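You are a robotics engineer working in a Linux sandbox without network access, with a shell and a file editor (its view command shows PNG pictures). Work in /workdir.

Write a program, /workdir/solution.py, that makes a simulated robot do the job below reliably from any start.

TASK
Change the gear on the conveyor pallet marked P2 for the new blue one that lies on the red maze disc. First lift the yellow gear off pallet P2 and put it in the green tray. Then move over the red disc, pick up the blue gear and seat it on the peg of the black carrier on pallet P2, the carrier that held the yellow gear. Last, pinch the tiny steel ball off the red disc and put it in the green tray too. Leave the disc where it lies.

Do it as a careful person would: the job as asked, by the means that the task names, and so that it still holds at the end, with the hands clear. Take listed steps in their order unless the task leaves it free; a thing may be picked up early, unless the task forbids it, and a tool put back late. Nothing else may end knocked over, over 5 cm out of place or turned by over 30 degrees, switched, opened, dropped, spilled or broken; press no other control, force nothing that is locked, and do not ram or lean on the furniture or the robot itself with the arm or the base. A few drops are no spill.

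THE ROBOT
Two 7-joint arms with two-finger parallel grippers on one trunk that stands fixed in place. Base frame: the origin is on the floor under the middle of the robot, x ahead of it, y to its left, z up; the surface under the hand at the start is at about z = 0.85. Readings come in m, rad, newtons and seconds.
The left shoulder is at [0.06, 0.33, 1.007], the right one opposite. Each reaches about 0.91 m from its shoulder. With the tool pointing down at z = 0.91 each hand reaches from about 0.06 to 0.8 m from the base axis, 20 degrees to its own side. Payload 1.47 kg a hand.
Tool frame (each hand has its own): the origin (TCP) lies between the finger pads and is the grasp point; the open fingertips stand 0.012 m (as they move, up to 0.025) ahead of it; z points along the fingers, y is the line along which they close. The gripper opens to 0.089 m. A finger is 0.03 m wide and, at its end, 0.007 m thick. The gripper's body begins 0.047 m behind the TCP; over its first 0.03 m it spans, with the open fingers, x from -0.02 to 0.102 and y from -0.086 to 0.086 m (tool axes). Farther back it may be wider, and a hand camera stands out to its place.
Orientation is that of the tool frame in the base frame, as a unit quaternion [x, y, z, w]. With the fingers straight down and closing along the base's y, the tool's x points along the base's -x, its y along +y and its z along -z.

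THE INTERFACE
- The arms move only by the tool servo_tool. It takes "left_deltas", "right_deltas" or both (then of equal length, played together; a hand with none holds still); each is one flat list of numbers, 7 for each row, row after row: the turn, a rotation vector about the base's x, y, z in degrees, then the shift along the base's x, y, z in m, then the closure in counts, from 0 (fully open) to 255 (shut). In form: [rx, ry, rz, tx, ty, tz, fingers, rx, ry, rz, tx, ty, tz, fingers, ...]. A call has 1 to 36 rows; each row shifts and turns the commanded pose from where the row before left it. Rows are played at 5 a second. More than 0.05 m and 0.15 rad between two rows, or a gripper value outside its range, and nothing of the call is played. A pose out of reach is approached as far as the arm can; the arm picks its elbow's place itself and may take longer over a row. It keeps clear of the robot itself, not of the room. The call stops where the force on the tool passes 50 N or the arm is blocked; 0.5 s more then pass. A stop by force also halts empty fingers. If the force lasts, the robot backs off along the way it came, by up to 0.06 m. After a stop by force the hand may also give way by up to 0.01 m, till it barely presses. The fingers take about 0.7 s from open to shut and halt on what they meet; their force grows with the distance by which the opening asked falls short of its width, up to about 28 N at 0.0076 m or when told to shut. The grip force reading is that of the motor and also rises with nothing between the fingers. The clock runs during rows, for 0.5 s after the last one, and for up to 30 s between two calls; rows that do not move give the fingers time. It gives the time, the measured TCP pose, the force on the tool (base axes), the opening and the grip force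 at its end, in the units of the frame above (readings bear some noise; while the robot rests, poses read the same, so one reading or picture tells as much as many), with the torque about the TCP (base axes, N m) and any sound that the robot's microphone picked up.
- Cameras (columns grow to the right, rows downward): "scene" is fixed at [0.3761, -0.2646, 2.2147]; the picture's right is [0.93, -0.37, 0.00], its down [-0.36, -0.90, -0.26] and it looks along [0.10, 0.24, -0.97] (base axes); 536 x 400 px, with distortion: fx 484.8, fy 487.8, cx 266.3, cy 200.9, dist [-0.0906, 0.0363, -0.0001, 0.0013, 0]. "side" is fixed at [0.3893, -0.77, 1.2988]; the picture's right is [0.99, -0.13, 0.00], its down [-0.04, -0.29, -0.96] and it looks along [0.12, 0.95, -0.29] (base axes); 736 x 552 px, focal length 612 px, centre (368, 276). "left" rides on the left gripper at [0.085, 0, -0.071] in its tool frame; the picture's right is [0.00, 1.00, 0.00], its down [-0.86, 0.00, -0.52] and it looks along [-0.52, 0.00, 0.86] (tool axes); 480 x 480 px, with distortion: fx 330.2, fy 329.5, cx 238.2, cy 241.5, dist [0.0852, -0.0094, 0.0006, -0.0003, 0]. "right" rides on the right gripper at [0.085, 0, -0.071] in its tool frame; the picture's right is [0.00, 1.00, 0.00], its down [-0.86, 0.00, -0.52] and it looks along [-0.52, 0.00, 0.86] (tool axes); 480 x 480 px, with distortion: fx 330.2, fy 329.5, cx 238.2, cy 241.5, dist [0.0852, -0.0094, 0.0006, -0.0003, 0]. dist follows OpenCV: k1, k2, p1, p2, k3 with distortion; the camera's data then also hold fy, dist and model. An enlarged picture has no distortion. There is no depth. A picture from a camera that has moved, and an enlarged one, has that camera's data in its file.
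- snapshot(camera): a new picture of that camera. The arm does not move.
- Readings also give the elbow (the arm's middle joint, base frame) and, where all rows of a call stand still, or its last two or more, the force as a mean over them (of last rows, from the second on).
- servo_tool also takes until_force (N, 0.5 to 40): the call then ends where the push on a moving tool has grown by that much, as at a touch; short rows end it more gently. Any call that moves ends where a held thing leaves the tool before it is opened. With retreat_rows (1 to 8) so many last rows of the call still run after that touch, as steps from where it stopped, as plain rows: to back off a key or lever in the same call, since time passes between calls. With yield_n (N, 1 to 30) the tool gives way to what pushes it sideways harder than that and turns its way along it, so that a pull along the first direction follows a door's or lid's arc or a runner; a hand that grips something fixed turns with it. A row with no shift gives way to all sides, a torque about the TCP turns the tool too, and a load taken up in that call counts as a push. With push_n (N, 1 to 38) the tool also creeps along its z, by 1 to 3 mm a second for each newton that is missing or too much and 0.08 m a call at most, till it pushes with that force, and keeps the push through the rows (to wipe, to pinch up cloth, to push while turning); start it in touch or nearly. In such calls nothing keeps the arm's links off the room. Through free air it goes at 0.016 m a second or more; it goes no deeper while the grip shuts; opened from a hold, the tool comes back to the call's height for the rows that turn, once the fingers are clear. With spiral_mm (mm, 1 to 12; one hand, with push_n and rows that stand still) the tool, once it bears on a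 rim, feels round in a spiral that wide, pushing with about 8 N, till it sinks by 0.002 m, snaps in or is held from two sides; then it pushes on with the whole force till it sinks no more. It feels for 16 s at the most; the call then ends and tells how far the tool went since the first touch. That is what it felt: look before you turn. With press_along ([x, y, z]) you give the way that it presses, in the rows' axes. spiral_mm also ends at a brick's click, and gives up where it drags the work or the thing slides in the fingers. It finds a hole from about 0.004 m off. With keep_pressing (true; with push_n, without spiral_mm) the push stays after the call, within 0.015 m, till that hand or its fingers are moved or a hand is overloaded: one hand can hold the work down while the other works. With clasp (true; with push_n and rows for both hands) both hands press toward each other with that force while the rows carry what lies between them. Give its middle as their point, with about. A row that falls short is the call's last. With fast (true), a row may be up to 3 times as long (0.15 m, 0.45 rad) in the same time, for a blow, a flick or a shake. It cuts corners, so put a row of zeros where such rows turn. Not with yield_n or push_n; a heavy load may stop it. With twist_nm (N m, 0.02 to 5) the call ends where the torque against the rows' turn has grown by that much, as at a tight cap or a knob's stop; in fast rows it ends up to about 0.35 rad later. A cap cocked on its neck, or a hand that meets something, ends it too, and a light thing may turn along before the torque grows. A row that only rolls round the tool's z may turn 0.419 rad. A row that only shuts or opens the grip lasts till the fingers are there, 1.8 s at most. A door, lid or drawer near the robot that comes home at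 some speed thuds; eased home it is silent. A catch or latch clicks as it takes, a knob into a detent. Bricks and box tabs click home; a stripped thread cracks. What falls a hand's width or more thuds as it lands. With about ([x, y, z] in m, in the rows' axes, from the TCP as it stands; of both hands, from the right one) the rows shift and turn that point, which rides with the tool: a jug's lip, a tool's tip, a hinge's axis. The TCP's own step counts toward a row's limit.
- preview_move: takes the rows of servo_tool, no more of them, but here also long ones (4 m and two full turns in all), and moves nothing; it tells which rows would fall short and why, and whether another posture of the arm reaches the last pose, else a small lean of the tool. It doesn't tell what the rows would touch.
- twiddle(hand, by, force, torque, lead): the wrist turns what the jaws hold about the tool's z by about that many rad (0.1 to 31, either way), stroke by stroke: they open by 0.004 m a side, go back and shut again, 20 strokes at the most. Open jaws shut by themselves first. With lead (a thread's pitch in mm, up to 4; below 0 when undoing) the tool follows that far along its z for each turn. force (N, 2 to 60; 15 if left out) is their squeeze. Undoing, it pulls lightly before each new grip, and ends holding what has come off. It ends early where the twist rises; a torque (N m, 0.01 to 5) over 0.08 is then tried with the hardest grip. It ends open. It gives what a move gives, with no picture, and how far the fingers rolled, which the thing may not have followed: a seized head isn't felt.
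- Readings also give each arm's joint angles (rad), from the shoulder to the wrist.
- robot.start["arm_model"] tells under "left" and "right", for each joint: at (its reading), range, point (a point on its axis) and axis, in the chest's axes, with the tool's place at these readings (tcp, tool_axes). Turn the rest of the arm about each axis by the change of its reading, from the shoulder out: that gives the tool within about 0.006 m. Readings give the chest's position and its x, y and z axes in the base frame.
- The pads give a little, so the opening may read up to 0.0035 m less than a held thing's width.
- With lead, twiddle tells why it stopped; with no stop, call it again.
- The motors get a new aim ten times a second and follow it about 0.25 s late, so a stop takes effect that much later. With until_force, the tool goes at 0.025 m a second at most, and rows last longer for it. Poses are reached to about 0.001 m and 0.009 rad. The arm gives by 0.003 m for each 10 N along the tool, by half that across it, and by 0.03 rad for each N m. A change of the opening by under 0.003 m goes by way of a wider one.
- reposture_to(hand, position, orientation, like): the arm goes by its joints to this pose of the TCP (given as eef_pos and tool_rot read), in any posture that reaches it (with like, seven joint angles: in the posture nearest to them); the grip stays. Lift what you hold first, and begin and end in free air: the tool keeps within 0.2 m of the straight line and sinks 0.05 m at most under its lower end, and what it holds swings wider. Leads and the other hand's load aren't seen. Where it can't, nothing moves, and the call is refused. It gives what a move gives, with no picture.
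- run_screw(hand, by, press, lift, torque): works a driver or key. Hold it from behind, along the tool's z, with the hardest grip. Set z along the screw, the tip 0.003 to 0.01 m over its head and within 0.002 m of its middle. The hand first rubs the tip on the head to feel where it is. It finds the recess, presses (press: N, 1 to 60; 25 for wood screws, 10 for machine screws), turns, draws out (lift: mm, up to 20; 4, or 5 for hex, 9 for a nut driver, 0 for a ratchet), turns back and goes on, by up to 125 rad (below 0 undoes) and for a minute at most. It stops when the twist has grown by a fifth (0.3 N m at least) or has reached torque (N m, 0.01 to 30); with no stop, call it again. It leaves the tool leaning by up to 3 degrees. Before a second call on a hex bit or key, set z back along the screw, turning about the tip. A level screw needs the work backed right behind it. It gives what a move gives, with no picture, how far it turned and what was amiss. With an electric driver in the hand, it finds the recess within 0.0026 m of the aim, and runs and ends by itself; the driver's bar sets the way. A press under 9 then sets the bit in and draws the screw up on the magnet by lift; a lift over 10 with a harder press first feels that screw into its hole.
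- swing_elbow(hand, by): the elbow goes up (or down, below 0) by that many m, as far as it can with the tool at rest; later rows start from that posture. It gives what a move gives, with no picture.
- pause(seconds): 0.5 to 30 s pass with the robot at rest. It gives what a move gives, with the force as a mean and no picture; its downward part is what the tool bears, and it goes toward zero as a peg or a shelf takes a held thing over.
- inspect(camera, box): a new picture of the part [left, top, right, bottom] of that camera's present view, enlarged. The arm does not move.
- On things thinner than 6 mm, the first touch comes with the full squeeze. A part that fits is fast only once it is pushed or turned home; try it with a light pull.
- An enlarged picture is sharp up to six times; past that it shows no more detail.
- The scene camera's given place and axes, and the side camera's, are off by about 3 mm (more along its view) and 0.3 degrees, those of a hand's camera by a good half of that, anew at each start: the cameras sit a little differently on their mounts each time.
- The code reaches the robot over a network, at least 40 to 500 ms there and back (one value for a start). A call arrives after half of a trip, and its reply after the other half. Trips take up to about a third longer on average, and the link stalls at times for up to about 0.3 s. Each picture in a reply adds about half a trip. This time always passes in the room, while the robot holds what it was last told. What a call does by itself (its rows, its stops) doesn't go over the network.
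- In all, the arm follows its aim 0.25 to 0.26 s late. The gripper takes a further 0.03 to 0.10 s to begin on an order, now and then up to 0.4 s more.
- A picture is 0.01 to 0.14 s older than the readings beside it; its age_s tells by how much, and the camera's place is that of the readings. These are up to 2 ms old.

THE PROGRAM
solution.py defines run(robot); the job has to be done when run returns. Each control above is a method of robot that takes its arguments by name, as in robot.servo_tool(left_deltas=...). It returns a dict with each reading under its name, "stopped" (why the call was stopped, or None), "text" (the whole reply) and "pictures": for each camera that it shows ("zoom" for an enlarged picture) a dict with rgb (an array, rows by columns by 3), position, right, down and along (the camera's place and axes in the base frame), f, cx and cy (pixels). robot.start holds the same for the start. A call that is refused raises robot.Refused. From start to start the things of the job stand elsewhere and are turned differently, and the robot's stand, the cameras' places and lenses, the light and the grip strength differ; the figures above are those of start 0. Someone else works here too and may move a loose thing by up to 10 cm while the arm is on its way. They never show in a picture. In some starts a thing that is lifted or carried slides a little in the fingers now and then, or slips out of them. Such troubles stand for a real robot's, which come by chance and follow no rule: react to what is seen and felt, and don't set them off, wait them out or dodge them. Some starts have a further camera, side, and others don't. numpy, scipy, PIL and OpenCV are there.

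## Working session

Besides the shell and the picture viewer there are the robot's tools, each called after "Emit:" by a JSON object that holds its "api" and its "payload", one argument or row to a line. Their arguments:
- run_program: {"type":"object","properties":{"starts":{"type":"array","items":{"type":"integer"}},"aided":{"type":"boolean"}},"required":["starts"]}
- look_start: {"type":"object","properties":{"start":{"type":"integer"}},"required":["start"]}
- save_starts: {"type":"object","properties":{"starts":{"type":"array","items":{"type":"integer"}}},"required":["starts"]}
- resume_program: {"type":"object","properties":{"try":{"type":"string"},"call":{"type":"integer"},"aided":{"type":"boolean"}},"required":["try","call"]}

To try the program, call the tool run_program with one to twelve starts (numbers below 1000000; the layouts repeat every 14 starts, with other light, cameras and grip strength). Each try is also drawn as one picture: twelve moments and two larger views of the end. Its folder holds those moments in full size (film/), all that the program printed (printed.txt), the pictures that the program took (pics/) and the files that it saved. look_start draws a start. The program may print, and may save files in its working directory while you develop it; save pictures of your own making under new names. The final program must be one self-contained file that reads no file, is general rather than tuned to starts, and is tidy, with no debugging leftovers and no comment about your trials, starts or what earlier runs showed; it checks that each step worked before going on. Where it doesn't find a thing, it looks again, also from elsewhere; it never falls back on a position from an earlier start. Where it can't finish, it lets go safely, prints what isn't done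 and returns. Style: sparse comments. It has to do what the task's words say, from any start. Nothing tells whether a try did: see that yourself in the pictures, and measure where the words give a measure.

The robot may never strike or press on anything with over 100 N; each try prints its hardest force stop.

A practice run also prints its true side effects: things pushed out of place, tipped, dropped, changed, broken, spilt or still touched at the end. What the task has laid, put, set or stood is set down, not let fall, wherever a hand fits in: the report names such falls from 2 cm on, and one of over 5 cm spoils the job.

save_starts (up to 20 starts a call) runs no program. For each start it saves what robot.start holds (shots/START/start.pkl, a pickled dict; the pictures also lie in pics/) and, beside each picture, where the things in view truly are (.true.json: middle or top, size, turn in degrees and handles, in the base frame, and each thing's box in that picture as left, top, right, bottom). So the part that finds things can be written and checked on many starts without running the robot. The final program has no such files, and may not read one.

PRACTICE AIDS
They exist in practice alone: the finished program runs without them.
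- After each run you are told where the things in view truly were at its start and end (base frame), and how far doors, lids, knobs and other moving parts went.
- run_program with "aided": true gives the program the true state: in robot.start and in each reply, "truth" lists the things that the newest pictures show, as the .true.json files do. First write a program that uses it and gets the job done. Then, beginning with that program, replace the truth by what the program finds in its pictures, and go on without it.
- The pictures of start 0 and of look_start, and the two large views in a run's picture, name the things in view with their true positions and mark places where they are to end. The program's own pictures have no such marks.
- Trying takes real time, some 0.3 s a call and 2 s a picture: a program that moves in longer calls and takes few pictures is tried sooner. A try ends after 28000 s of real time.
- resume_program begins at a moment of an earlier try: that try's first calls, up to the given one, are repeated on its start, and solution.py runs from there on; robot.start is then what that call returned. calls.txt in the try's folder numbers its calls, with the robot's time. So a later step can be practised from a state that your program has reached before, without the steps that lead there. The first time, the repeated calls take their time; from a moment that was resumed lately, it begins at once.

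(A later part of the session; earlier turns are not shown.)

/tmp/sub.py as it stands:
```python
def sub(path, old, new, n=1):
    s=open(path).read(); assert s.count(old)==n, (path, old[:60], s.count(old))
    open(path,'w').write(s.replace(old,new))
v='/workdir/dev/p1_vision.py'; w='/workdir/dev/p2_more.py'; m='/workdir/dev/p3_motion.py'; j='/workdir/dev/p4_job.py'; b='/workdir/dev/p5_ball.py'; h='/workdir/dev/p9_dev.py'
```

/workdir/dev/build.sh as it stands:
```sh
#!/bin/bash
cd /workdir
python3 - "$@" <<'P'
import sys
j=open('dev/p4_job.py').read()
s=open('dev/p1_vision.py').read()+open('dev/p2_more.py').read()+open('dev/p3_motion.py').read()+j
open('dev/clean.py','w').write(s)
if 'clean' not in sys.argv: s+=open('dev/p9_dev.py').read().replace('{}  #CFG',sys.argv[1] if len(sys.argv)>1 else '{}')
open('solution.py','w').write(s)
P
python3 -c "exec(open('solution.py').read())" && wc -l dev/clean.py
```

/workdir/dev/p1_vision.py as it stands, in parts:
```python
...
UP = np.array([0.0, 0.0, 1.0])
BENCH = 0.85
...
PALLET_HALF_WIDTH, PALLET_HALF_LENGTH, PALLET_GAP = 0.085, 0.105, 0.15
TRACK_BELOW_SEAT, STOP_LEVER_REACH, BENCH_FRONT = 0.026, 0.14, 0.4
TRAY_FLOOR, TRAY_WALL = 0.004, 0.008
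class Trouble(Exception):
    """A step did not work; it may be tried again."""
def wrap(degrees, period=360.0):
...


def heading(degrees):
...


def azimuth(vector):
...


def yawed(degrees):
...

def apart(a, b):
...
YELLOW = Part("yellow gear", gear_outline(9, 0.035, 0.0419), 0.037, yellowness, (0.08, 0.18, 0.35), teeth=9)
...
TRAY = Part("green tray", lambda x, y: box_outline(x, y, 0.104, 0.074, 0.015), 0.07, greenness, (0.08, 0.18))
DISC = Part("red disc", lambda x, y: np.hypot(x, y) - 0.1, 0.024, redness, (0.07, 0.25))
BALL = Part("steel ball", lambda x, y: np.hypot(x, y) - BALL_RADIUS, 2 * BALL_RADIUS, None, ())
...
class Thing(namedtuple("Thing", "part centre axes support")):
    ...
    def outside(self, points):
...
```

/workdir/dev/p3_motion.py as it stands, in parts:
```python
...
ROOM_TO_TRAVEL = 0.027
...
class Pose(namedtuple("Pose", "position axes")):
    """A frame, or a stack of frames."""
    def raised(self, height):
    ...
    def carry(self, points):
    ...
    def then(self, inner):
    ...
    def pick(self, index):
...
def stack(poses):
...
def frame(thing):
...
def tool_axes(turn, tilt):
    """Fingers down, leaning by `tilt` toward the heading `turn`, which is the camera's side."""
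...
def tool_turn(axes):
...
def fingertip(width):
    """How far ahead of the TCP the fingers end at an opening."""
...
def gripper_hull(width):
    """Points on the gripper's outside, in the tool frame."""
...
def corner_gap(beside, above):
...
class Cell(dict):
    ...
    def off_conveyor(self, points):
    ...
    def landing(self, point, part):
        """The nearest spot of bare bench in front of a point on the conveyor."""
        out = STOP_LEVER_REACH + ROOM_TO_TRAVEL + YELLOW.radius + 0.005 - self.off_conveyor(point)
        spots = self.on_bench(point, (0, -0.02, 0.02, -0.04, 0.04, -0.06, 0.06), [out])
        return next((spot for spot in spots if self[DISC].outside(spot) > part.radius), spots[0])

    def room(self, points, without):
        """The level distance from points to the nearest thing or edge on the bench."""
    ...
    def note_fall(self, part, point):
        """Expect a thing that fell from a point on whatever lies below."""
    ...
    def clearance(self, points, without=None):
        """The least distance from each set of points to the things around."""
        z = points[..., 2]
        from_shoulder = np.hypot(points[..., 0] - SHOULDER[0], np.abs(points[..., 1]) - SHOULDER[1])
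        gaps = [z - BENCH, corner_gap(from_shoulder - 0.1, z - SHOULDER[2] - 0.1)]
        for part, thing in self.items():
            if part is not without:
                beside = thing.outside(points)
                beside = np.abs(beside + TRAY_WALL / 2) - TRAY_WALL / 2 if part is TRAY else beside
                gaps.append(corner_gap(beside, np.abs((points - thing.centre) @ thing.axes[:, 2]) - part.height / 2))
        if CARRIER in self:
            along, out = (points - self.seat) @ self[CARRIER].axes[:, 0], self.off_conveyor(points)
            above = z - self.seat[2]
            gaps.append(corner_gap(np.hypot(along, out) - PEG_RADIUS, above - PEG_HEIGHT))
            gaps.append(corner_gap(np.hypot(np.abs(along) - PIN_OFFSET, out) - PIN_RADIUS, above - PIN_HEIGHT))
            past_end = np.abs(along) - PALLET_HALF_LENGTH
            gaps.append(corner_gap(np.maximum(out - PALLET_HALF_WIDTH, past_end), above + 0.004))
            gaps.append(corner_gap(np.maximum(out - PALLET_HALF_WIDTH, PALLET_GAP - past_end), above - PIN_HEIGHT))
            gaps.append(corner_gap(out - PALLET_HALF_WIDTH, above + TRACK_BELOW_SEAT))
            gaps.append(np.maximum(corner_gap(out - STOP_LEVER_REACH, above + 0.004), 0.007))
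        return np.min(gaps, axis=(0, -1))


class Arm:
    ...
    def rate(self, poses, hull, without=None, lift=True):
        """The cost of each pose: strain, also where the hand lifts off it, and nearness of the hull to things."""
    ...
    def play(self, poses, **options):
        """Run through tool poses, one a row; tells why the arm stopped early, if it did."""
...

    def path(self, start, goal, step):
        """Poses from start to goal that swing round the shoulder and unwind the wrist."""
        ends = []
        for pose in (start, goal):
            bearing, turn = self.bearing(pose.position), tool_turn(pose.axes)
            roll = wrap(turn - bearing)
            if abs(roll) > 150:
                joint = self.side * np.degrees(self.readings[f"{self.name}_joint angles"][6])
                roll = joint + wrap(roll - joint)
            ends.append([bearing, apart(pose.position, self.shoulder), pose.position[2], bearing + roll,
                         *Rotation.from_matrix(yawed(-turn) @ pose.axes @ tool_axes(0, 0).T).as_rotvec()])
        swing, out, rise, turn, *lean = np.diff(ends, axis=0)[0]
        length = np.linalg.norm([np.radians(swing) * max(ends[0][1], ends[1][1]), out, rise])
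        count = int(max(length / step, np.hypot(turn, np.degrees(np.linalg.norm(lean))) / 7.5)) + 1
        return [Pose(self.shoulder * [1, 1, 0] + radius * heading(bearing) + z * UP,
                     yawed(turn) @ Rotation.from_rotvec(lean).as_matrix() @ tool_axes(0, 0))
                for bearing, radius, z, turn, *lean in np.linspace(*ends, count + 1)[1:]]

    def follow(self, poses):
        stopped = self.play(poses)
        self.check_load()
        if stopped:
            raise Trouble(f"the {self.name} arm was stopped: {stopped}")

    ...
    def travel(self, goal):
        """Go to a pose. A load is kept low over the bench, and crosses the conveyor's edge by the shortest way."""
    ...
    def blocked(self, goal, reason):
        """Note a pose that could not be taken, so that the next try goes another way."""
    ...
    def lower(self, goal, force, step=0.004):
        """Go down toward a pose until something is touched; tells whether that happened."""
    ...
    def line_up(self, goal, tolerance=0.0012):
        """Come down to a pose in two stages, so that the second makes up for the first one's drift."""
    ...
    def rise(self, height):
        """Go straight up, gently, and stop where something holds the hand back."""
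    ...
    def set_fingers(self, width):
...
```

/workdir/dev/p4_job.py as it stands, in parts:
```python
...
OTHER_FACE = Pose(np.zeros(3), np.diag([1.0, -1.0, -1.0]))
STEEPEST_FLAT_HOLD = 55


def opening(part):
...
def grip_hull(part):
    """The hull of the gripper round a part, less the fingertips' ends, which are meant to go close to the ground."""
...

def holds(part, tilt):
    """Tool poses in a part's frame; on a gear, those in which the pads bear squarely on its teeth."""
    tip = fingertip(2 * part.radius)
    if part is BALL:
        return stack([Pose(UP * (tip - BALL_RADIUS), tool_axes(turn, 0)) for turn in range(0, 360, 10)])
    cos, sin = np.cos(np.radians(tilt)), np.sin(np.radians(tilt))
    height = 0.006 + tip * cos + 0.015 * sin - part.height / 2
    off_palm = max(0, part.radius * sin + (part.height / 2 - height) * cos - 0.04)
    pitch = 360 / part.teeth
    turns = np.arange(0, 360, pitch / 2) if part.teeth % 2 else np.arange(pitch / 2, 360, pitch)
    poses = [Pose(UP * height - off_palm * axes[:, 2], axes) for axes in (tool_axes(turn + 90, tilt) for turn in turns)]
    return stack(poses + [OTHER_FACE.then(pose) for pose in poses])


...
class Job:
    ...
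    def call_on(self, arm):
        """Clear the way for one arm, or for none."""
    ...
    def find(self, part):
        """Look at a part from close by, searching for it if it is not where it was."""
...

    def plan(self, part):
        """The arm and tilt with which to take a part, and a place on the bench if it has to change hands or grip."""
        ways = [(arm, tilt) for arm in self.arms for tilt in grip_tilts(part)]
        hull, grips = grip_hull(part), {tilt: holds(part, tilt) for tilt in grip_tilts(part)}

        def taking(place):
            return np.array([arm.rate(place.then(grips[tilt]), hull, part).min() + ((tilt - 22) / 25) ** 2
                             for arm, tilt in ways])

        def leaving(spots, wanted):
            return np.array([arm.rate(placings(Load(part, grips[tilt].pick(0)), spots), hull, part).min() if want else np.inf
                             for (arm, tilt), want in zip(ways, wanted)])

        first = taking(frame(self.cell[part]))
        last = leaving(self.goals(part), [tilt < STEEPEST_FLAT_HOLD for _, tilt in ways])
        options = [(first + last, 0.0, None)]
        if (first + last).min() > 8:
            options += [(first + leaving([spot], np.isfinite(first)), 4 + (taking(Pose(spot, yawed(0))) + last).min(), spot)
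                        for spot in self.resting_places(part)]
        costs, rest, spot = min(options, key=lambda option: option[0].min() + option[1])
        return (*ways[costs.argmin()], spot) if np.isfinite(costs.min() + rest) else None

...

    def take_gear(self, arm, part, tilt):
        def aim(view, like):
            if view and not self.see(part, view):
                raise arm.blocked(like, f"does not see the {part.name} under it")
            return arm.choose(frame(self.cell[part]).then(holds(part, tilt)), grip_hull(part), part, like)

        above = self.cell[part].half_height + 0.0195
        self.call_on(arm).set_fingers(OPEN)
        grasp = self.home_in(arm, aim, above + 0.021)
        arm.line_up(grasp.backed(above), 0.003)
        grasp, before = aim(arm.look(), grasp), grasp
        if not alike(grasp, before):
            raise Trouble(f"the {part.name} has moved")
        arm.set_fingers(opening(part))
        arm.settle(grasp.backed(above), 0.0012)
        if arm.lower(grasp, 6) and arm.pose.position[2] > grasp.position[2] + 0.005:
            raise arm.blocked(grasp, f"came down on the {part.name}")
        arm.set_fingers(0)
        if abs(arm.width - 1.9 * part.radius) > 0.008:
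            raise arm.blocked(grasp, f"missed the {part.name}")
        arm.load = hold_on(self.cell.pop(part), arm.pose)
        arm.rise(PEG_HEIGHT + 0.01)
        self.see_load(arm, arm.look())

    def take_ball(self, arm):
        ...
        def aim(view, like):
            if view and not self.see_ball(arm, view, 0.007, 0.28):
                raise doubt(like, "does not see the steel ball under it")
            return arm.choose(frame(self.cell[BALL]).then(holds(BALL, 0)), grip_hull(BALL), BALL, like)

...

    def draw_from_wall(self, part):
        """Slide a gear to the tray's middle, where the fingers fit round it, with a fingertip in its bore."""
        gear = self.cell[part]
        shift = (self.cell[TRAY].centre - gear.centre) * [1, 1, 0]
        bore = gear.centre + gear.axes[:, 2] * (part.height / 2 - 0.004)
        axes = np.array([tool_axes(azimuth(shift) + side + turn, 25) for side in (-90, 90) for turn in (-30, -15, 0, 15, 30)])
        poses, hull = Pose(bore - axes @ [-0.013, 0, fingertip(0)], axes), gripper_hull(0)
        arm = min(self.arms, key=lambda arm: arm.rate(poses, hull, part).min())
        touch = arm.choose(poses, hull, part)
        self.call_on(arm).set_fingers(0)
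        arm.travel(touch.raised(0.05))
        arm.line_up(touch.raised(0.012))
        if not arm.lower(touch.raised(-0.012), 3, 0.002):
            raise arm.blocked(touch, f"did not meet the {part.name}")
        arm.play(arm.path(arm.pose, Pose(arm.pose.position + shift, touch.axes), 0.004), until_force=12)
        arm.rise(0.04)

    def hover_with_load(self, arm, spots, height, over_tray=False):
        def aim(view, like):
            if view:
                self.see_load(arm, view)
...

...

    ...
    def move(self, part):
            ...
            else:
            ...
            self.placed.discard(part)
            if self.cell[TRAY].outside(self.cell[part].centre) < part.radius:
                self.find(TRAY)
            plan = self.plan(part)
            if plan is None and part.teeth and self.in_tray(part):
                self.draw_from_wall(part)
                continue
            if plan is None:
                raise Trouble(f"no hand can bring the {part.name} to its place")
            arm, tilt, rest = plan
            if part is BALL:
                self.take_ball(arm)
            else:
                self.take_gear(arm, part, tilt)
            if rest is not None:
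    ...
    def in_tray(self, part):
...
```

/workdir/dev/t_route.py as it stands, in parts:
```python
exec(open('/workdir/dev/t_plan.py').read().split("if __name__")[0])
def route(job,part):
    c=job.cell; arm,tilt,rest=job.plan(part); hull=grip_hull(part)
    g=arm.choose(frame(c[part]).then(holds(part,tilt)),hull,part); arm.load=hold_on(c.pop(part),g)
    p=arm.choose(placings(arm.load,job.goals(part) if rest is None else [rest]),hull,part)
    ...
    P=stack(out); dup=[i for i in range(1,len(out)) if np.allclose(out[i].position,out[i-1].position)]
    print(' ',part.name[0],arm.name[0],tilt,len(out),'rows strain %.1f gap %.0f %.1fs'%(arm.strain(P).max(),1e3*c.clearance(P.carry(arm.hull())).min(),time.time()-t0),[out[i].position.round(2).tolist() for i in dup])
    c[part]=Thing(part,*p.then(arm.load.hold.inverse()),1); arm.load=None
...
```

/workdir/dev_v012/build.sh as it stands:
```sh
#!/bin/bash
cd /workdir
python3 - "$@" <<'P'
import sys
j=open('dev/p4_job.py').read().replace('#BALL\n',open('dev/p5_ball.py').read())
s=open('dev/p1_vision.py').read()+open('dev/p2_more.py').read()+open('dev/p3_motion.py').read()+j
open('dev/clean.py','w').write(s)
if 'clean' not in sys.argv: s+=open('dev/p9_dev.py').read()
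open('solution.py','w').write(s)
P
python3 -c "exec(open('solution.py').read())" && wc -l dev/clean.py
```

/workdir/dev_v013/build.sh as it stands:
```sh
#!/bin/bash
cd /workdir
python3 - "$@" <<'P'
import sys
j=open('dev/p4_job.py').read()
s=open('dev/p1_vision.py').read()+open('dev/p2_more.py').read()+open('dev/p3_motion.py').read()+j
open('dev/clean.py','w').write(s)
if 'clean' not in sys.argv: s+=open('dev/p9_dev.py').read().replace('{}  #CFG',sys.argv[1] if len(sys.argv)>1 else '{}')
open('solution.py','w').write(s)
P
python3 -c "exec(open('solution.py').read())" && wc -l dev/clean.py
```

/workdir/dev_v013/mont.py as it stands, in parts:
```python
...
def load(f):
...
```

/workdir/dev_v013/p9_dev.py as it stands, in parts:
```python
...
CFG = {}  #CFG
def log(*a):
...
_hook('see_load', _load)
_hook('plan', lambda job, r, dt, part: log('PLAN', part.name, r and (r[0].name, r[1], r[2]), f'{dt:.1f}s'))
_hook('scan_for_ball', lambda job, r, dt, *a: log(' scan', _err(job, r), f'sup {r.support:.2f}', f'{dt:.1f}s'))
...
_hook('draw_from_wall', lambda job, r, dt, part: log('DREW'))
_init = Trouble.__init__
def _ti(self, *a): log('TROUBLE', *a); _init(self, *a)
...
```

View /tmp/a.png

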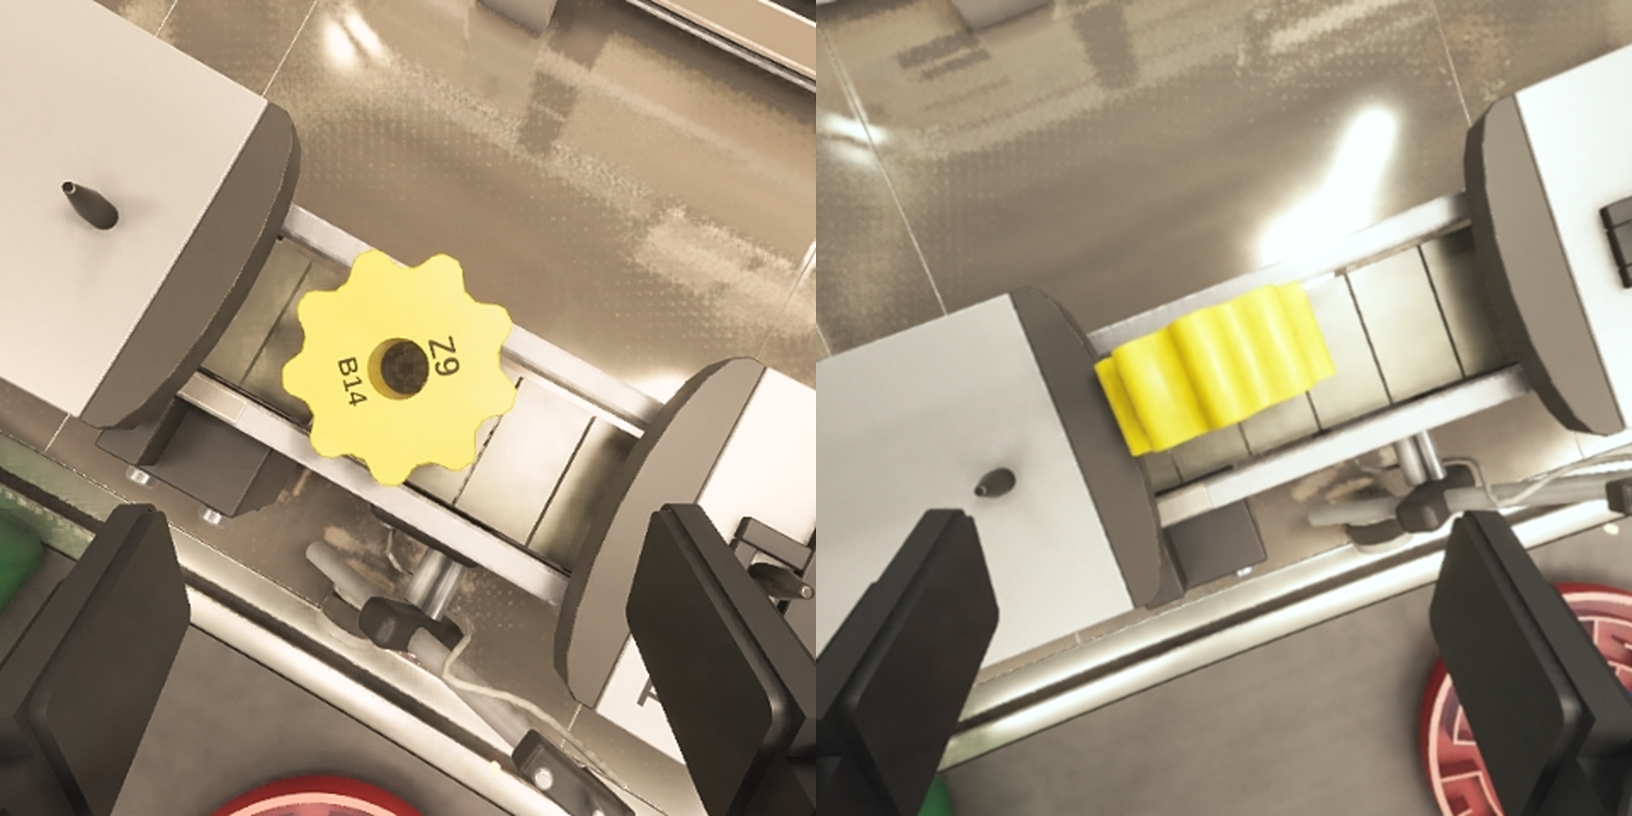

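```bash
cd /workdir; cat > /tmp/e.py <<'E'
exec(open('/tmp/sub.py').read())
sub(v,"TRACK_BELOW_SEAT, STOP_LEVER_REACH, BENCH_FRONT = 0.026, 0.14, 0.4","TRACK_BELOW_SEAT = 0.026\nBRACKET_REACH, BENCH_BACK, BENCH_FRONT = 0.102, 0.135, 0.4  # from the conveyor's middle")
sub(m,'''            gaps.append(np.maximum(corner_gap(out - STOP_LEVER_REACH, above + 0.004), 0.007))
''','''            fittings = np.minimum(corner_gap(out - BRACKET_REACH, above + 0.004), corner_gap(out - BENCH_BACK, z - BENCH - 0.05))
            gaps.append(np.maximum(fittings, 0.007))
''')
sub(m,"out = STOP_LEVER_REACH + ROOM_TO_TRAVEL + YELLOW.radius + 0.005 - self.off_conveyor(point)","out = BRACKET_REACH + ROOM_TO_TRAVEL + YELLOW.radius + 0.015 - self.off_conveyor(point)")
for f in (m,j):
    s=open(f).read().replace('STOP_LEVER_REACH','BENCH_BACK'); open(f,'w').write(s)
old=open(m).read()
a=old.index("    def path(self, start, goal, step):"); b_=old.index("    def follow(self")
new='''    def path(self, start, goal, step):
        """Poses from start to goal that unwind the wrist; an empty hand swings round the shoulder."""
        ends = []
        for pose in (start, goal):
            bearing, turn = self.bearing(pose.position), tool_turn(pose.axes)
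            roll = wrap(turn - bearing)
            if abs(roll) > 150:
                joint = self.side * np.degrees(self.readings[f"{self.name}_joint angles"][6])
                roll = joint + wrap(roll - joint)
            ends.append([bearing, apart(pose.position, self.shoulder), pose.position[2], bearing + roll,
                         *Rotation.from_matrix(yawed(-turn) @ pose.axes @ tool_axes(0, 0).T).as_rotvec()])
        swing, out, rise, turn, *lean = np.diff(ends, axis=0)[0]
        length = np.linalg.norm([np.radians(swing) * max(ends[0][1], ends[1][1]), out, rise])
        count = int(max(length / step, np.hypot(turn, np.degrees(np.linalg.norm(lean))) / 7.5)) + 1
        line = np.linspace(start.position, goal.position, count + 1)
        return [Pose(point if self.load else self.shoulder * [1, 1, 0] + radius * heading(bearing) + z * UP,
                     yawed(turn) @ Rotation.from_rotvec(lean).as_matrix() @ tool_axes(0, 0))
                for point, (bearing, radius, z, turn, *lean) in zip(line, np.linspace(*ends, count + 1))][1:]

'''
open(m,'w').write(old[:a]+new+old[b_:])
E
python3 /tmp/e.py; dev/build.sh; python3 dev/t_route.py 0 1 2 3 4 5 6 7 8 9 10 11 12 13
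```

```text
1313 dev/clean.py
0
  y r 22 28 rows strain 1.1 gap 26 0.1s [[0.73, -0.14, 1.08], [0.55, -0.16, 1.08], [0.55, -0.16, 0.96], [0.52, 0.21, 0.98]]
  b r 30 17 rows strain 0.3 gap 26 0.1s [[0.55, -0.14, 0.96], [0.55, -0.14, 1.06], [0.73, -0.14, 1.09]]
1
  y r 22 30 rows strain 1.0 gap 13 0.2s [[0.73, -0.19, 1.08], [0.55, -0.21, 1.08], [0.55, -0.21, 0.95], [0.54, 0.16, 1.01], [0.54, 0.16, 0.98]]
  b r 22 17 rows strain 0.8 gap 27 0.1s [[0.55, -0.19, 0.95], [0.55, -0.19, 1.07], [0.73, -0.19, 1.09]]
2
  y r 22 29 rows strain 1.1 gap 25 0.1s [[0.73, -0.14, 1.08], [0.55, -0.16, 1.08], [0.55, -0.16, 0.96], [0.5, 0.24, 0.98]]
  b r 30 17 rows strain 0.3 gap 26 0.1s [[0.55, -0.14, 0.96], [0.55, -0.14, 1.06], [0.73, -0.14, 1.09]]
3
  y r 38 32 rows strain 1.0 gap 22 0.2s [[0.78, -0.09, 1.08], [0.6, -0.11, 1.08], [0.6, -0.11, 0.97], [0.53, 0.29, 0.97], [0.53, 0.29, 0.92]]
  y l 12 10 rows strain 0.4 gap 30 0.1s [[0.53, 0.29, 0.97], [0.48, 0.46, 0.97]]
  b r 38 19 rows strain 1.7 gap 26 0.1s [[0.6, -0.09, 0.96], [0.6, -0.09, 1.06], [0.78, -0.09, 1.09]]
4
  y r 30 32 rows strain 0.4 gap 30 0.2s [[0.73, -0.14, 1.08], [0.55, -0.16, 1.08], [0.55, -0.16, 0.97], [0.44, 0.24, 0.97], [0.44, 0.24, 0.92]]
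  y l 12 12 rows strain 0.0 gap 30 0.1s [[0.44, 0.24, 0.97], [0.52, 0.45, 0.97]]
  b r 30 17 rows strain 0.3 gap 26 0.1s [[0.55, -0.14, 0.96], [0.55, -0.14, 1.06], [0.73, -0.14, 1.09]]
5
  y r 22 29 rows strain 0.5 gap 25 0.2s [[0.68, -0.19, 1.08], [0.5, -0.21, 1.08], [0.5, -0.21, 0.96], [0.36, 0.18, 0.98]]
  b r 22 17 rows strain 0.6 gap 26 0.1s [[0.5, -0.19, 0.96], [0.5, -0.19, 1.06], [0.68, -0.19, 1.09]]
6
  y r 30 27 rows strain 2.5 gap 13 0.2s [[0.78, -0.14, 1.08], [0.6, -0.16, 1.08], [0.6, -0.16, 0.96], [0.53, 0.12, 0.97], [0.53, 0.12, 0.92]]
  y l 12 11 rows strain 0.6 gap 22 0.0s [[0.53, 0.12, 0.97], [0.55, 0.28, 0.97]]
  b r 30 17 rows strain 2.3 gap 26 0.2s [[0.6, -0.14, 0.96], [0.6, -0.14, 1.06], [0.78, -0.14, 1.09]]
7
  y r 30 29 rows strain 2.4 gap 30 0.2s [[0.78, -0.14, 1.08], [0.6, -0.16, 1.08], [0.6, -0.16, 0.97], [0.53, 0.16, 0.97], [0.53, 0.16, 0.92]]
  y l 12 11 rows strain 0.1 gap 30 0.1s [[0.53, 0.16, 0.97], [0.44, 0.35, 0.97]]
  b r 30 17 rows strain 2.3 gap 26 0.1s [[0.6, -0.14, 0.96], [0.6, -0.14, 1.06], [0.78, -0.14, 1.09]]
8
  y r 12 36 rows strain 0.4 gap 21 0.1s [[0.58, -0.19, 1.08], [0.4, -0.21, 1.08], [0.4, -0.21, 0.98], [0.25, 0.25, 1.07], [0.25, 0.25, 0.97]]
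  b r 12 16 rows strain 0.2 gap 27 0.1s [[0.4, -0.19, 0.97], [0.4, -0.19, 1.07], [0.58, -0.19, 1.09]]
9
  y r 12 38 rows strain 0.4 gap 14 0.1s [[0.58, -0.19, 1.08], [0.4, -0.21, 1.08], [0.4, -0.21, 0.98], [0.24, 0.26, 1.08], [0.24, 0.26, 0.97]]
  b r 12 16 rows strain 0.2 gap 27 0.1s [[0.4, -0.19, 0.97], [0.4, -0.19, 1.07], [0.58, -0.19, 1.09]]
10
  y r 30 32 rows strain 0.4 gap 30 0.2s [[0.73, -0.14, 1.08], [0.55, -0.16, 1.08], [0.55, -0.16, 0.97], [0.44, 0.24, 0.97], [0.44, 0.24, 0.92]]
  y l 12 11 rows strain 0.3 gap 30 0.1s [[0.44, 0.24, 0.97], [0.52, 0.44, 0.97]]
  b r 30 17 rows strain 0.3 gap 26 0.1s [[0.55, -0.14, 0.96], [0.55, -0.14, 1.06], [0.73, -0.14, 1.09]]
11
  y r 22 30 rows strain 1.1 gap 27 0.2s [[0.73, -0.14, 1.08], [0.55, -0.16, 1.08], [0.55, -0.16, 0.96], [0.48, 0.28, 0.98]]
  b r 30 17 rows strain 0.3 gap 26 0.1s [[0.55, -0.14, 0.96], [0.55, -0.14, 1.06], [0.73, -0.14, 1.09]]
12
  y r 22 32 rows strain 0.2 gap 27 0.2s [[0.68, -0.14, 1.08], [0.5, -0.16, 1.08], [0.5, -0.16, 0.96], [0.41, 0.31, 0.98]]
  b r 22 17 rows strain 0.4 gap 26 0.1s [[0.5, -0.14, 0.96], [0.5, -0.14, 1.06], [0.68, -0.14, 1.09]]
13
  y r 22 31 rows strain 0.5 gap 26 0.2s [[0.68, -0.14, 1.08], [0.5, -0.16, 1.08], [0.5, -0.16, 0.96], [0.42, 0.28, 0.98]]
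  b r 22 17 rows strain 0.4 gap 26 0.1s [[0.5, -0.14, 0.96], [0.5, -0.14, 1.06], [0.68, -0.14, 1.09]]
```

```bash
cd /workdir; cat > /tmp/e.py <<'E'
exec(open('/tmp/sub.py').read())
sub(j,"STEEPEST_FLAT_HOLD = 55\n","STEEPEST_FLAT_HOLD = 55\nDEEP, SHALLOW = 0.006, 0.018  # from a gear's underside to the fingertips\n")
sub(j,"def holds(part, tilt):","def holds(part, tilt=0, depth=DEEP):")
sub(j,"height = 0.006 + tip * cos","height = depth + tip * cos")
sub(j,"holds(BALL, 0)","holds(BALL)",2)
sub(j,'''    def plan(self, part):
        """The arm and tilt with which to take a part, and a place on the bench if it has to change hands or grip."""''','''    def plan(self, part, depth):
        """The arm and holds with which to take a part, and a place on the bench if it has to change hands or grip."""''')
sub(j,"{tilt: holds(part, tilt) for tilt","{tilt: holds(part, tilt, depth) for tilt")
sub(j,"        return (*ways[costs.argmin()], spot) if np.isfinite(costs.min() + rest) else None","        arm, tilt = ways[costs.argmin()]\n        return (arm, grips[tilt], spot) if np.isfinite(costs.min() + rest) else None")
sub(j,"def take_gear(self, arm, part, tilt):","def take_gear(self, arm, part, grips):")
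sub(j,"frame(self.cell[part]).then(holds(part, tilt)), grip_hull(part), part, like)","frame(self.cell[part]).then(grips), grip_hull(part), part, like)")
old=open(j).read()
a=old.index("    def draw_from_wall(self"); b_=old.index("    def hover_with_load(self")
new='''    def draw_clear(self, part):
        """Slide a gear to where the fingers fit round it, with the shut fingertips' corner in its bore."""
        gear = self.cell[part]
        shifts = np.array([length * heading(turn) for length in (0.02, 0.04, 0.06) for turn in range(0, 360, 15)])
        shift = shifts[self.cell.room(gear.centre + shifts, part).argmax()]
        bore = gear.centre + gear.axes[:, 2] * (part.height / 2 - 0.004)
        axes = np.array([tool_axes(azimuth(shift) + turn, tilt) for turn in range(60, 301, 15) for tilt in (22, 34, 46)])
        starts, hull = Pose(bore - axes @ [-0.013, 0, fingertip(0)], axes), gripper_hull(0)
        ends = Pose(starts.position + shift, axes)
        costs = {arm: arm.rate(starts, hull, part) + arm.rate(ends, hull, part) for arm in self.arms}
        arm = min(costs, key=lambda arm: costs[arm].min())
        if not np.isfinite(costs[arm].min()):
            raise Trouble(f"no hand can get at the {part.name}")
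        touch = starts.pick(costs[arm].argmin())
        self.call_on(arm).set_fingers(0)
        arm.travel(touch.raised(0.04))
        arm.line_up(touch.raised(0.012))
        if not arm.lower(touch.raised(-0.012), 3, 0.002):
            raise arm.blocked(touch, f"did not meet the {part.name}")
        arm.play(arm.path(arm.pose, Pose(arm.pose.position + shift, touch.axes), 0.004), until_force=12)
        arm.rise(0.03)

'''
open(j,'w').write(old[:a]+new+old[b_:])
sub(j,'''            if self.cell[TRAY].outside(self.cell[part].centre) < part.radius:
                self.find(TRAY)
            plan = self.plan(part)
            if plan is None and part.teeth and self.in_tray(part):
                self.draw_from_wall(part)
                continue
            if plan is None:
                raise Trouble(f"no hand can bring the {part.name} to its place")
            arm, tilt, rest = plan
''','''            thing = self.cell[part]
            if self.cell[TRAY].outside(thing.centre) < part.radius:
                self.find(TRAY)
            can_slide = part.teeth and thing.lean < 45 and thing.foot < BENCH + 0.04
            under_brackets = self.cell.off_conveyor(thing.centre) < BRACKET_REACH + part.radius + 0.005
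            plan = None if can_slide and under_brackets else self.plan(part, DEEP)
            if plan is None and can_slide:
                self.draw_clear(part)
                continue
            plan = plan or self.plan(part, SHALLOW)
            if plan is None:
                raise Trouble(f"no hand can bring the {part.name} to its place")
            arm, grips, rest = plan
''')
sub(j,"self.take_gear(arm, part, tilt)","self.take_gear(arm, part, grips)")
sub(h,"lambda job, r, dt, part: log('PLAN', part.name, r and (r[0].name, r[1], r[2]), f'{dt:.1f}s'))","lambda job, r, dt, part, depth: log('PLAN', part.name, depth, r and (r[0].name, round(np.degrees(np.arccos(abs(r[1].axes[0,2,2])))), r[2]), f'{dt:.1f}s'))")
sub(h,"draw_from_wall","draw_clear")
sub(h,"_init = Trouble.__init__",'''def _misplace(name):
    f = getattr(Job, name)
    def g(self, arm, *a, **k):
        todo = self.__dict__.setdefault('todo', {n: list(x) for n, x in CFG.get('place', {}).items()})
        part, c, rng = arm.load.part, self.cell, self.robot.rng
        kinds = todo.get(part.name[0], [])
        if not kinds or not (name == 'seat' or k.get('in_tray')): return f(self, arm, *a, **k)
        kind = kinds.pop(0); load = arm.load
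        if isinstance(kind, tuple): kind = kind[rng.integers(len(kind))]
        left = np.cross(c.inward, UP); flat = c.seat * [1, 1, 0]; lean = 0
        if kind == 'corner': spot = frame(c[TRAY]).carry(np.array([[rng.choice([-1, 1]) * (.092 - part.radius), rng.choice([-1, 1]) * (.062 - part.radius), .035 + .025]]))[0]
        if kind == 'conv': spot = flat + left * rng.uniform(-.15, .05) + c.inward * (.09 + part.radius) + UP * .95
        if kind == 'belt': spot = flat + left * rng.choice([-.18, .18]) + UP * 1.015
        if kind == 'pallet': spot = c.seat + left * rng.uniform(-.05, .05) + c.inward * rng.uniform(0, .05) + UP * .045
        if kind == 'disc': spot = c[DISC].centre + heading(rng.uniform(-130, -30)) * rng.uniform(.1, .125) + UP * .04
        if kind == 'bench': spot = flat + left * rng.uniform(-.2, -.08) + c.inward * rng.uniform(.2, .3) + UP * (BENCH + part.height / 2 + .003)
        if kind in ('edge', 'flip'): spot = flat + left * rng.uniform(-.2, -.1) + c.inward * .26 + UP * (BENCH + part.radius + .003); lean = 90
        arm.load = load
        P = stack([Pose(spot, yawed(t) @ Rotation.from_rotvec([0, 0, 0]).as_matrix()) for t in range(0, 360, 10)])
        if lean:
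            y = load.hold.axes[:, 1]
            P = stack([Pose(spot, yawed(t) @ Rotation.from_rotvec(y * sg * np.radians(75 if kind == 'edge' else 140)).as_matrix()) for t in range(0, 360, 10) for sg in (-1, 1)])
        P = P.then(load.hold); cost = arm.rate(P, grip_hull(part), part)
        if not np.isfinite(cost.min()): log('CANNOT MISPLACE', kind); return f(self, arm, *a, **k)
        goal = P.pick(cost.argmin()); arm.travel(goal); arm.set_fingers(opening(part)); log('MISPLACED', kind, spot.round(3)); print('misplaced', kind)
        arm.load = None; c.note_fall(part, spot); arm.rise(.04)
        raise Trouble('misplaced')
    setattr(Job, name, g)
_misplace('set_down'); _misplace('seat')
_init = Trouble.__init__''')
for f in ('dev/t_plan.py','dev/t_route.py'):
    s=open(f).read().replace('job.plan(part)','job.plan(part,DEEP)').replace('holds(part,tilt)','tilt').replace("arm.name[0],tilt,","arm.name[0],round(np.degrees(np.arccos(abs(tilt.axes[0,2,2])))),"); open(f,'w').write(s)
E
python3 /tmp/e.py; dev/build.sh "{'place':{'y':['corner','belt'],'b':['conv','edge']}}"; python3 dev/t_route.py 0
```

```text
1324 dev/clean.py
0
  y r 22 28 rows strain 1.1 gap 26 0.2s [[0.73, -0.14, 1.08], [0.55, -0.16, 1.08], [0.55, -0.16, 0.96], [0.52, 0.21, 0.98]]
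  b r 30 17 rows strain 0.3 gap 26 0.1s [[0.55, -0.14, 0.96], [0.55, -0.14, 1.06], [0.73, -0.14, 1.09]]
```

Emit:
{"api": "run_program", "payload": {
  "starts": [28,29,33,36],
  "aided": true
}}

```text
start 28: the program ran to its end; ended at 538 s after 233 calls; force stops 0; side effects: gear yellow was dropped, not set down; 9-tooth gear was let fall 6 cm into its place; picture: runs/015_start28/film.png
truly, at the start (base frame, m): 9-tooth gear middle [0.733, -0.144, 1.026], turned -73.0 degrees; good tray top [0.511, 0.196, 0.854], turned 179.0 degrees; 12-tooth gear middle [0.46, -0.06, 0.892], turned -90.0 degrees; carrier top [0.732, -0.143, 1.008], turned -90.0 degrees; steel ball middle [0.402, -0.098, 0.878], turned -125.0 degrees; start button middle [0.352, -0.607, 0.918], slid to -0.0 (shut 0.0, open 0.004); mode switch middle [0.428, -0.612, 0.924], turned to 0.0 degrees (shut 0.0, open 90.0); stop button middle [0.352, -0.663, 0.918], slid to -0.0 (shut 0.0, open 0.004); loading stop switch middle [0.428, -0.678, 0.924], turned to 0.0 degrees (shut 0.0, open 90.0); jog button middle [0.352, -0.719, 0.918], slid to -0.0 (shut 0.0, open 0.004); inspection stop switch middle [0.428, -0.744, 0.924], turned to 0.0 degrees (shut 0.0, open 90.0); check button middle [0.352, -0.775, 0.918], slid to -0.0 (shut 0.0, open 0.004); ring light switch middle [0.428, -0.81, 0.924], turned to 0.0 degrees (shut 0.0, open 90.0); reset button middle [0.352, -0.831, 0.918], slid to -0.0 (shut 0.0, open 0.004); passed-parts tray middle [0.511, 0.196, 0.885], turned 179.0 degrees; speed dial middle [0.512, -0.832, 0.924], turned to 90.0 degrees (shut 0.0, open 180.0)
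truly, at the end (base frame, m): 9-tooth gear middle [0.518, 0.185, 0.872], turned -60.0 degrees; good tray top [0.51, 0.195, 0.854], turned 179.0 degrees; 12-tooth gear middle [0.731, -0.142, 1.026], turned -100.0 degrees; carrier top [0.732, -0.143, 1.008], turned -90.0 degrees; steel ball middle [0.45, 0.195, 0.858], turned -74.0 degrees; start button middle [0.352, -0.607, 0.918], slid to -0.0 (shut 0.0, open 0.004); stop button middle [0.352, -0.663, 0.918], slid to -0.0 (shut 0.0, open 0.004); jog button middle [0.352, -0.719, 0.918], slid to -0.0 (shut 0.0, open 0.004); check button middle [0.352, -0.775, 0.918], slid to -0.0 (shut 0.0, open 0.004); reset button middle [0.352, -0.831, 0.918], slid to -0.0 (shut 0.0, open 0.004); 10-tooth gear middle [0.36, 0.8, 0.868], turned 90.0 degrees
truly, parts that move: start button slides from 0 (shut) to 4 (open) mm: -0 at the start, -0 to -0 on the way, -0 at the end; mode switch turns from 0 (shut) to 90 (open) degrees: 0 at the start, 0 to 0 on the way, 0 at the end; stop button slides from 0 (shut) to 4 (open) mm: -0 at the start, -0 to -0 on the way, -0 at the end; loading stop switch turns from 0 (shut) to 90 (open) degrees: 0 at the start, 0 to 0 on the way, 0 at the end; jog button slides from 0 (shut) to 4 (open) mm: -0 at the start, -0 to -0 on the way, -0 at the end; inspection stop switch turns from 0 (shut) to 90 (open) degrees: 0 at the start, 0 to 0 on the way, 0 at the end; check button slides from 0 (shut) to 4 (open) mm: -0 at the start, -0 to -0 on the way, -0 at the end; ring light switch turns from 0 (shut) to 90 (open) degrees: 0 at the start, 0 to 0 on the way, 0 at the end
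misplaced corner
Setback: misplaced
Setback: the left hand does not see the yellow gear under it
Setback: the yellow gear slipped out of the left hand
Setback: the yellow gear slipped out of the left hand
Setback: the left hand fell short
misplaced conv
Setback: misplaced
misplaced edge
Setback: misplaced
Setback: the blue gear is not to be seen
end 537.3 pictures 70

start 29: the program ran to its end; ended at 442 s after 189 calls; force stops 0; side effects: none; picture: runs/015_start29/film.png
truly, at the start (base frame, m): 9-tooth gear middle [0.733, -0.194, 1.026], turned -73.0 degrees; good tray top [0.536, 0.146, 0.854], turned 18.0 degrees; 12-tooth gear middle [0.46, -0.11, 0.892], turned -90.0 degrees; carrier top [0.732, -0.193, 1.008], turned -90.0 degrees; steel ball middle [0.38, -0.087, 0.878], turned 42.0 degrees; maze disc middle [0.44, -0.11, 0.862], turned -90.0 degrees; passed-parts tray middle [0.536, 0.146, 0.885], turned 18.0 degrees; inspection stop finger middle [0.707, -0.28, 0.983], slid to -0.0 (shut 0.0, open 0.042); gear carrier middle [0.732, -0.193, 1.015], turned -90.0 degrees; conveyor pallet middle [0.732, -0.193, 0.995], turned -90.0 degrees; loading stop finger middle [0.707, 0.08, 0.983], slid to -0.0 (shut 0.0, open 0.042); conveyor pallet middle [0.733, 0.167, 0.995], turned -90.0 degrees
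truly, at the end (base frame, m): 9-tooth gear middle [0.548, 0.141, 0.872], turned -21.0 degrees; good tray top [0.535, 0.147, 0.854], turned 17.0 degrees; 12-tooth gear middle [0.732, -0.192, 1.026], turned -70.0 degrees; carrier top [0.732, -0.192, 1.008], turned -90.0 degrees; steel ball middle [0.48, 0.13, 0.858], turned 22.0 degrees; 10-tooth gear middle [0.36, 0.75, 0.868], turned 90.0 degrees
truly, parts that move: inspection stop finger slides from 0 (shut) to 42 (open) mm: -0 at the start, -0 to -0 on the way, -0 at the end; loading stop finger slides from 0 (shut) to 42 (open) mm: -0 at the start, -0 to -0 on the way, -0 at the end; right bend wheel turns from 0 (shut) to 360 (open) degrees: 0 at the start, 0 to 0 on the way, 0 at the end; start button slides from 0 (shut) to 4 (open) mm: -0 at the start, -0 to -0 on the way, -0 at the end; stop button slides from 0 (shut) to 4 (open) mm: -0 at the start, -0 to -0 on the way, -0 at the end; mode switch turns from 0 (shut) to 90 (open) degrees: 0 at the start, 0 to 0 on the way, 0 at the end; interlock plunger slides from 0 (shut) to 21 (open) mm: -0 at the start, -0 to -0 on the way, -0 at the end
misplaced corner
Setback: misplaced
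misplaced conv
Setback: misplaced
misplaced edge
Setback: misplaced
Setback: the blue gear is not to be seen
end 440.9 pictures 58

start 33: the program ran to its end; ended at 363 s after 169 calls; force stops 0; side effects: gear yellow was dropped, not set down; 9-tooth gear was let fall 6 cm into its place; picture: runs/015_start33/film.png
truly, at the start (base frame, m): 9-tooth gear middle [0.683, -0.193, 1.026], turned -73.0 degrees; good tray top [0.346, 0.171, 0.854], turned -84.0 degrees; 12-tooth gear middle [0.41, -0.11, 0.892], turned -90.0 degrees; carrier top [0.682, -0.193, 1.008], turned -90.0 degrees; steel ball middle [0.336, -0.149, 0.878], turned -110.0 degrees; mode switch middle [0.378, -0.662, 0.924], turned to 0.0 degrees (shut 0.0, open 90.0); start button middle [0.302, -0.657, 0.918], slid to -0.0 (shut 0.0, open 0.004); stop button middle [0.302, -0.713, 0.918], slid to -0.0 (shut 0.0, open 0.004); loading stop switch middle [0.378, -0.728, 0.924], turned to 0.0 degrees (shut 0.0, open 90.0); jog button middle [0.302, -0.769, 0.918], slid to -0.0 (shut 0.0, open 0.004); passed-parts tray middle [0.346, 0.171, 0.885], turned -84.0 degrees; inspection stop switch middle [0.378, -0.794, 0.924], turned to 0.0 degrees (shut 0.0, open 90.0); check button middle [0.302, -0.825, 0.918], slid to -0.0 (shut 0.0, open 0.004); conveyor pallet middle [0.682, 0.167, 0.995], turned -90.0 degrees; ring light switch middle [0.378, -0.86, 0.924], turned to 0.0 degrees (shut 0.0, open 90.0); maze disc middle [0.39, -0.11, 0.862], turned -90.0 degrees
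truly, at the end (base frame, m): 9-tooth gear middle [0.355, 0.182, 0.872], turned -180.0 degrees; good tray top [0.347, 0.171, 0.854], turned -83.0 degrees; 12-tooth gear middle [0.683, -0.192, 1.026], turned -90.0 degrees; carrier top [0.683, -0.193, 1.008], turned -90.0 degrees; steel ball middle [0.352, 0.118, 0.858], turned -50.0 degrees; start button middle [0.302, -0.657, 0.918], slid to -0.0 (shut 0.0, open 0.004); stop button middle [0.302, -0.713, 0.918], slid to -0.0 (shut 0.0, open 0.004); mode switch middle [0.378, -0.662, 0.924], turned to 0.0 degrees (shut 0.0, open 90.0); jog button middle [0.302, -0.769, 0.918], slid to -0.0 (shut 0.0, open 0.004); loading stop switch middle [0.378, -0.728, 0.924], turned to 0.0 degrees (shut 0.0, open 90.0); check button middle [0.302, -0.825, 0.918], slid to -0.0 (shut 0.0, open 0.004); 10-tooth gear middle [0.31, 0.75, 0.868], turned 90.0 degrees; inspection stop switch middle [0.378, -0.794, 0.924], turned to 0.0 degrees (shut 0.0, open 90.0); reset button middle [0.302, -0.881, 0.918], slid to -0.0 (shut 0.0, open 0.004); ring light switch middle [0.378, -0.86, 0.924], turned to 0.0 degrees (shut 0.0, open 90.0); 14-tooth gear middle [0.425, 0.755, 0.868], turned 85.0 degrees
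truly, parts that move: mode switch turns from 0 (shut) to 90 (open) degrees: 0 at the start, 0 to 0 on the way, 0 at the end; start button slides from 0 (shut) to 4 (open) mm: -0 at the start, -0 to -0 on the way, -0 at the end; stop button slides from 0 (shut) to 4 (open) mm: -0 at the start, -0 to -0 on the way, -0 at the end; loading stop switch turns from 0 (shut) to 90 (open) degrees: 0 at the start, 0 to 0 on the way, 0 at the end; jog button slides from 0 (shut) to 4 (open) mm: -0 at the start, -0 to -0 on the way, -0 at the end; inspection stop switch turns from 0 (shut) to 90 (open) degrees: 0 at the start, 0 to 0 on the way, 0 at the end; check button slides from 0 (shut) to 4 (open) mm: -0 at the start, -0 to -0 on the way, -0 at the end; ring light switch turns from 0 (shut) to 90 (open) degrees: 0 at the start, 0 to 0 on the way, 0 at the end
misplaced corner
Setback: misplaced
misplaced belt
Setback: misplaced
misplaced conv
Setback: misplaced
end 362.8 pictures 49

start 36: the program ran to its end; ended at 454 s after 197 calls; force stops 0; side effects: none; picture: runs/015_start36/film.png
truly, at the start (base frame, m): 9-tooth gear middle [0.583, -0.194, 1.026], turned -73.0 degrees; good tray top [0.249, 0.232, 0.854], turned 143.0 degrees; 12-tooth gear middle [0.31, -0.11, 0.892], turned -90.0 degrees; carrier top [0.582, -0.193, 1.008], turned -90.0 degrees; steel ball middle [0.217, -0.147, 0.878], turned 112.0 degrees; gear carrier middle [0.582, -0.193, 1.015], turned -90.0 degrees; conveyor pallet middle [0.582, -0.193, 0.995], turned -90.0 degrees; loading stop finger middle [0.557, 0.08, 0.983], slid to -0.0 (shut 0.0, open 0.042); maze disc middle [0.29, -0.11, 0.862], turned -90.0 degrees; conveyor pallet middle [0.583, 0.167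, 0.995], turned -90.0 degrees; passed-parts tray middle [0.249, 0.232, 0.885], turned 143.0 degrees
truly, at the end (base frame, m): 9-tooth gear middle [0.263, 0.234, 0.872], turned -100.0 degrees; good tray top [0.249, 0.232, 0.854], turned 143.0 degrees; 12-tooth gear middle [0.583, -0.194, 1.026], turned 150.0 degrees; carrier top [0.582, -0.193, 1.008], turned -90.0 degrees; steel ball middle [0.21, 0.262, 0.858], turned 42.0 degrees; start button middle [0.202, -0.657, 0.918], slid to -0.0 (shut 0.0, open 0.004); mode switch middle [0.278, -0.662, 0.924], turned to 0.0 degrees (shut 0.0, open 90.0); stop button middle [0.202, -0.713, 0.918], slid to -0.0 (shut 0.0, open 0.004); loading stop switch middle [0.278, -0.728, 0.924], turned to 0.0 degrees (shut 0.0, open 90.0); jog button middle [0.202, -0.769, 0.918], slid to -0.0 (shut 0.0, open 0.004); inspection stop switch middle [0.278, -0.794, 0.924], turned to 0.0 degrees (shut 0.0, open 90.0); 10-tooth gear middle [0.21, 0.75, 0.868], turned 90.0 degrees; 14-tooth gear middle [0.325, 0.755, 0.868], turned 85.0 degrees
truly, parts that move: loading stop finger slides from 0 (shut) to 42 (open) mm: -0 at the start, -0 to -0 on the way, -0 at the end; start button slides from 0 (shut) to 4 (open) mm: -0 at the start, -0 to -0 on the way, -0 at the end; mode switch turns from 0 (shut) to 90 (open) degrees: 0 at the start, 0 to 0 on the way, 0 at the end; stop button slides from 0 (shut) to 4 (open) mm: -0 at the start, -0 to -0 on the way, -0 at the end; loading stop switch turns from 0 (shut) to 90 (open) degrees: 0 at the start, 0 to 0 on the way, 0 at the end; jog button slides from 0 (shut) to 4 (open) mm: -0 at the start, -0 to -0 on the way, -0 at the end; inspection stop switch turns from 0 (shut) to 90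 (open) degrees: 0 at the start, 0 to 0 on the way, 0 at the end; right bend wheel turns from 0 (shut) to 360 (open) degrees: 0 at the start, 0 to 0 on the way, 0 at the end
Setback: the right hand fell short
misplaced belt
Setback: misplaced
Setback: the right hand fell short
misplaced conv
Setback: misplaced
Setback: the left hand does not see the blue gear under it
misplaced edge
Setback: misplaced
end 453.4 pictures 60
```

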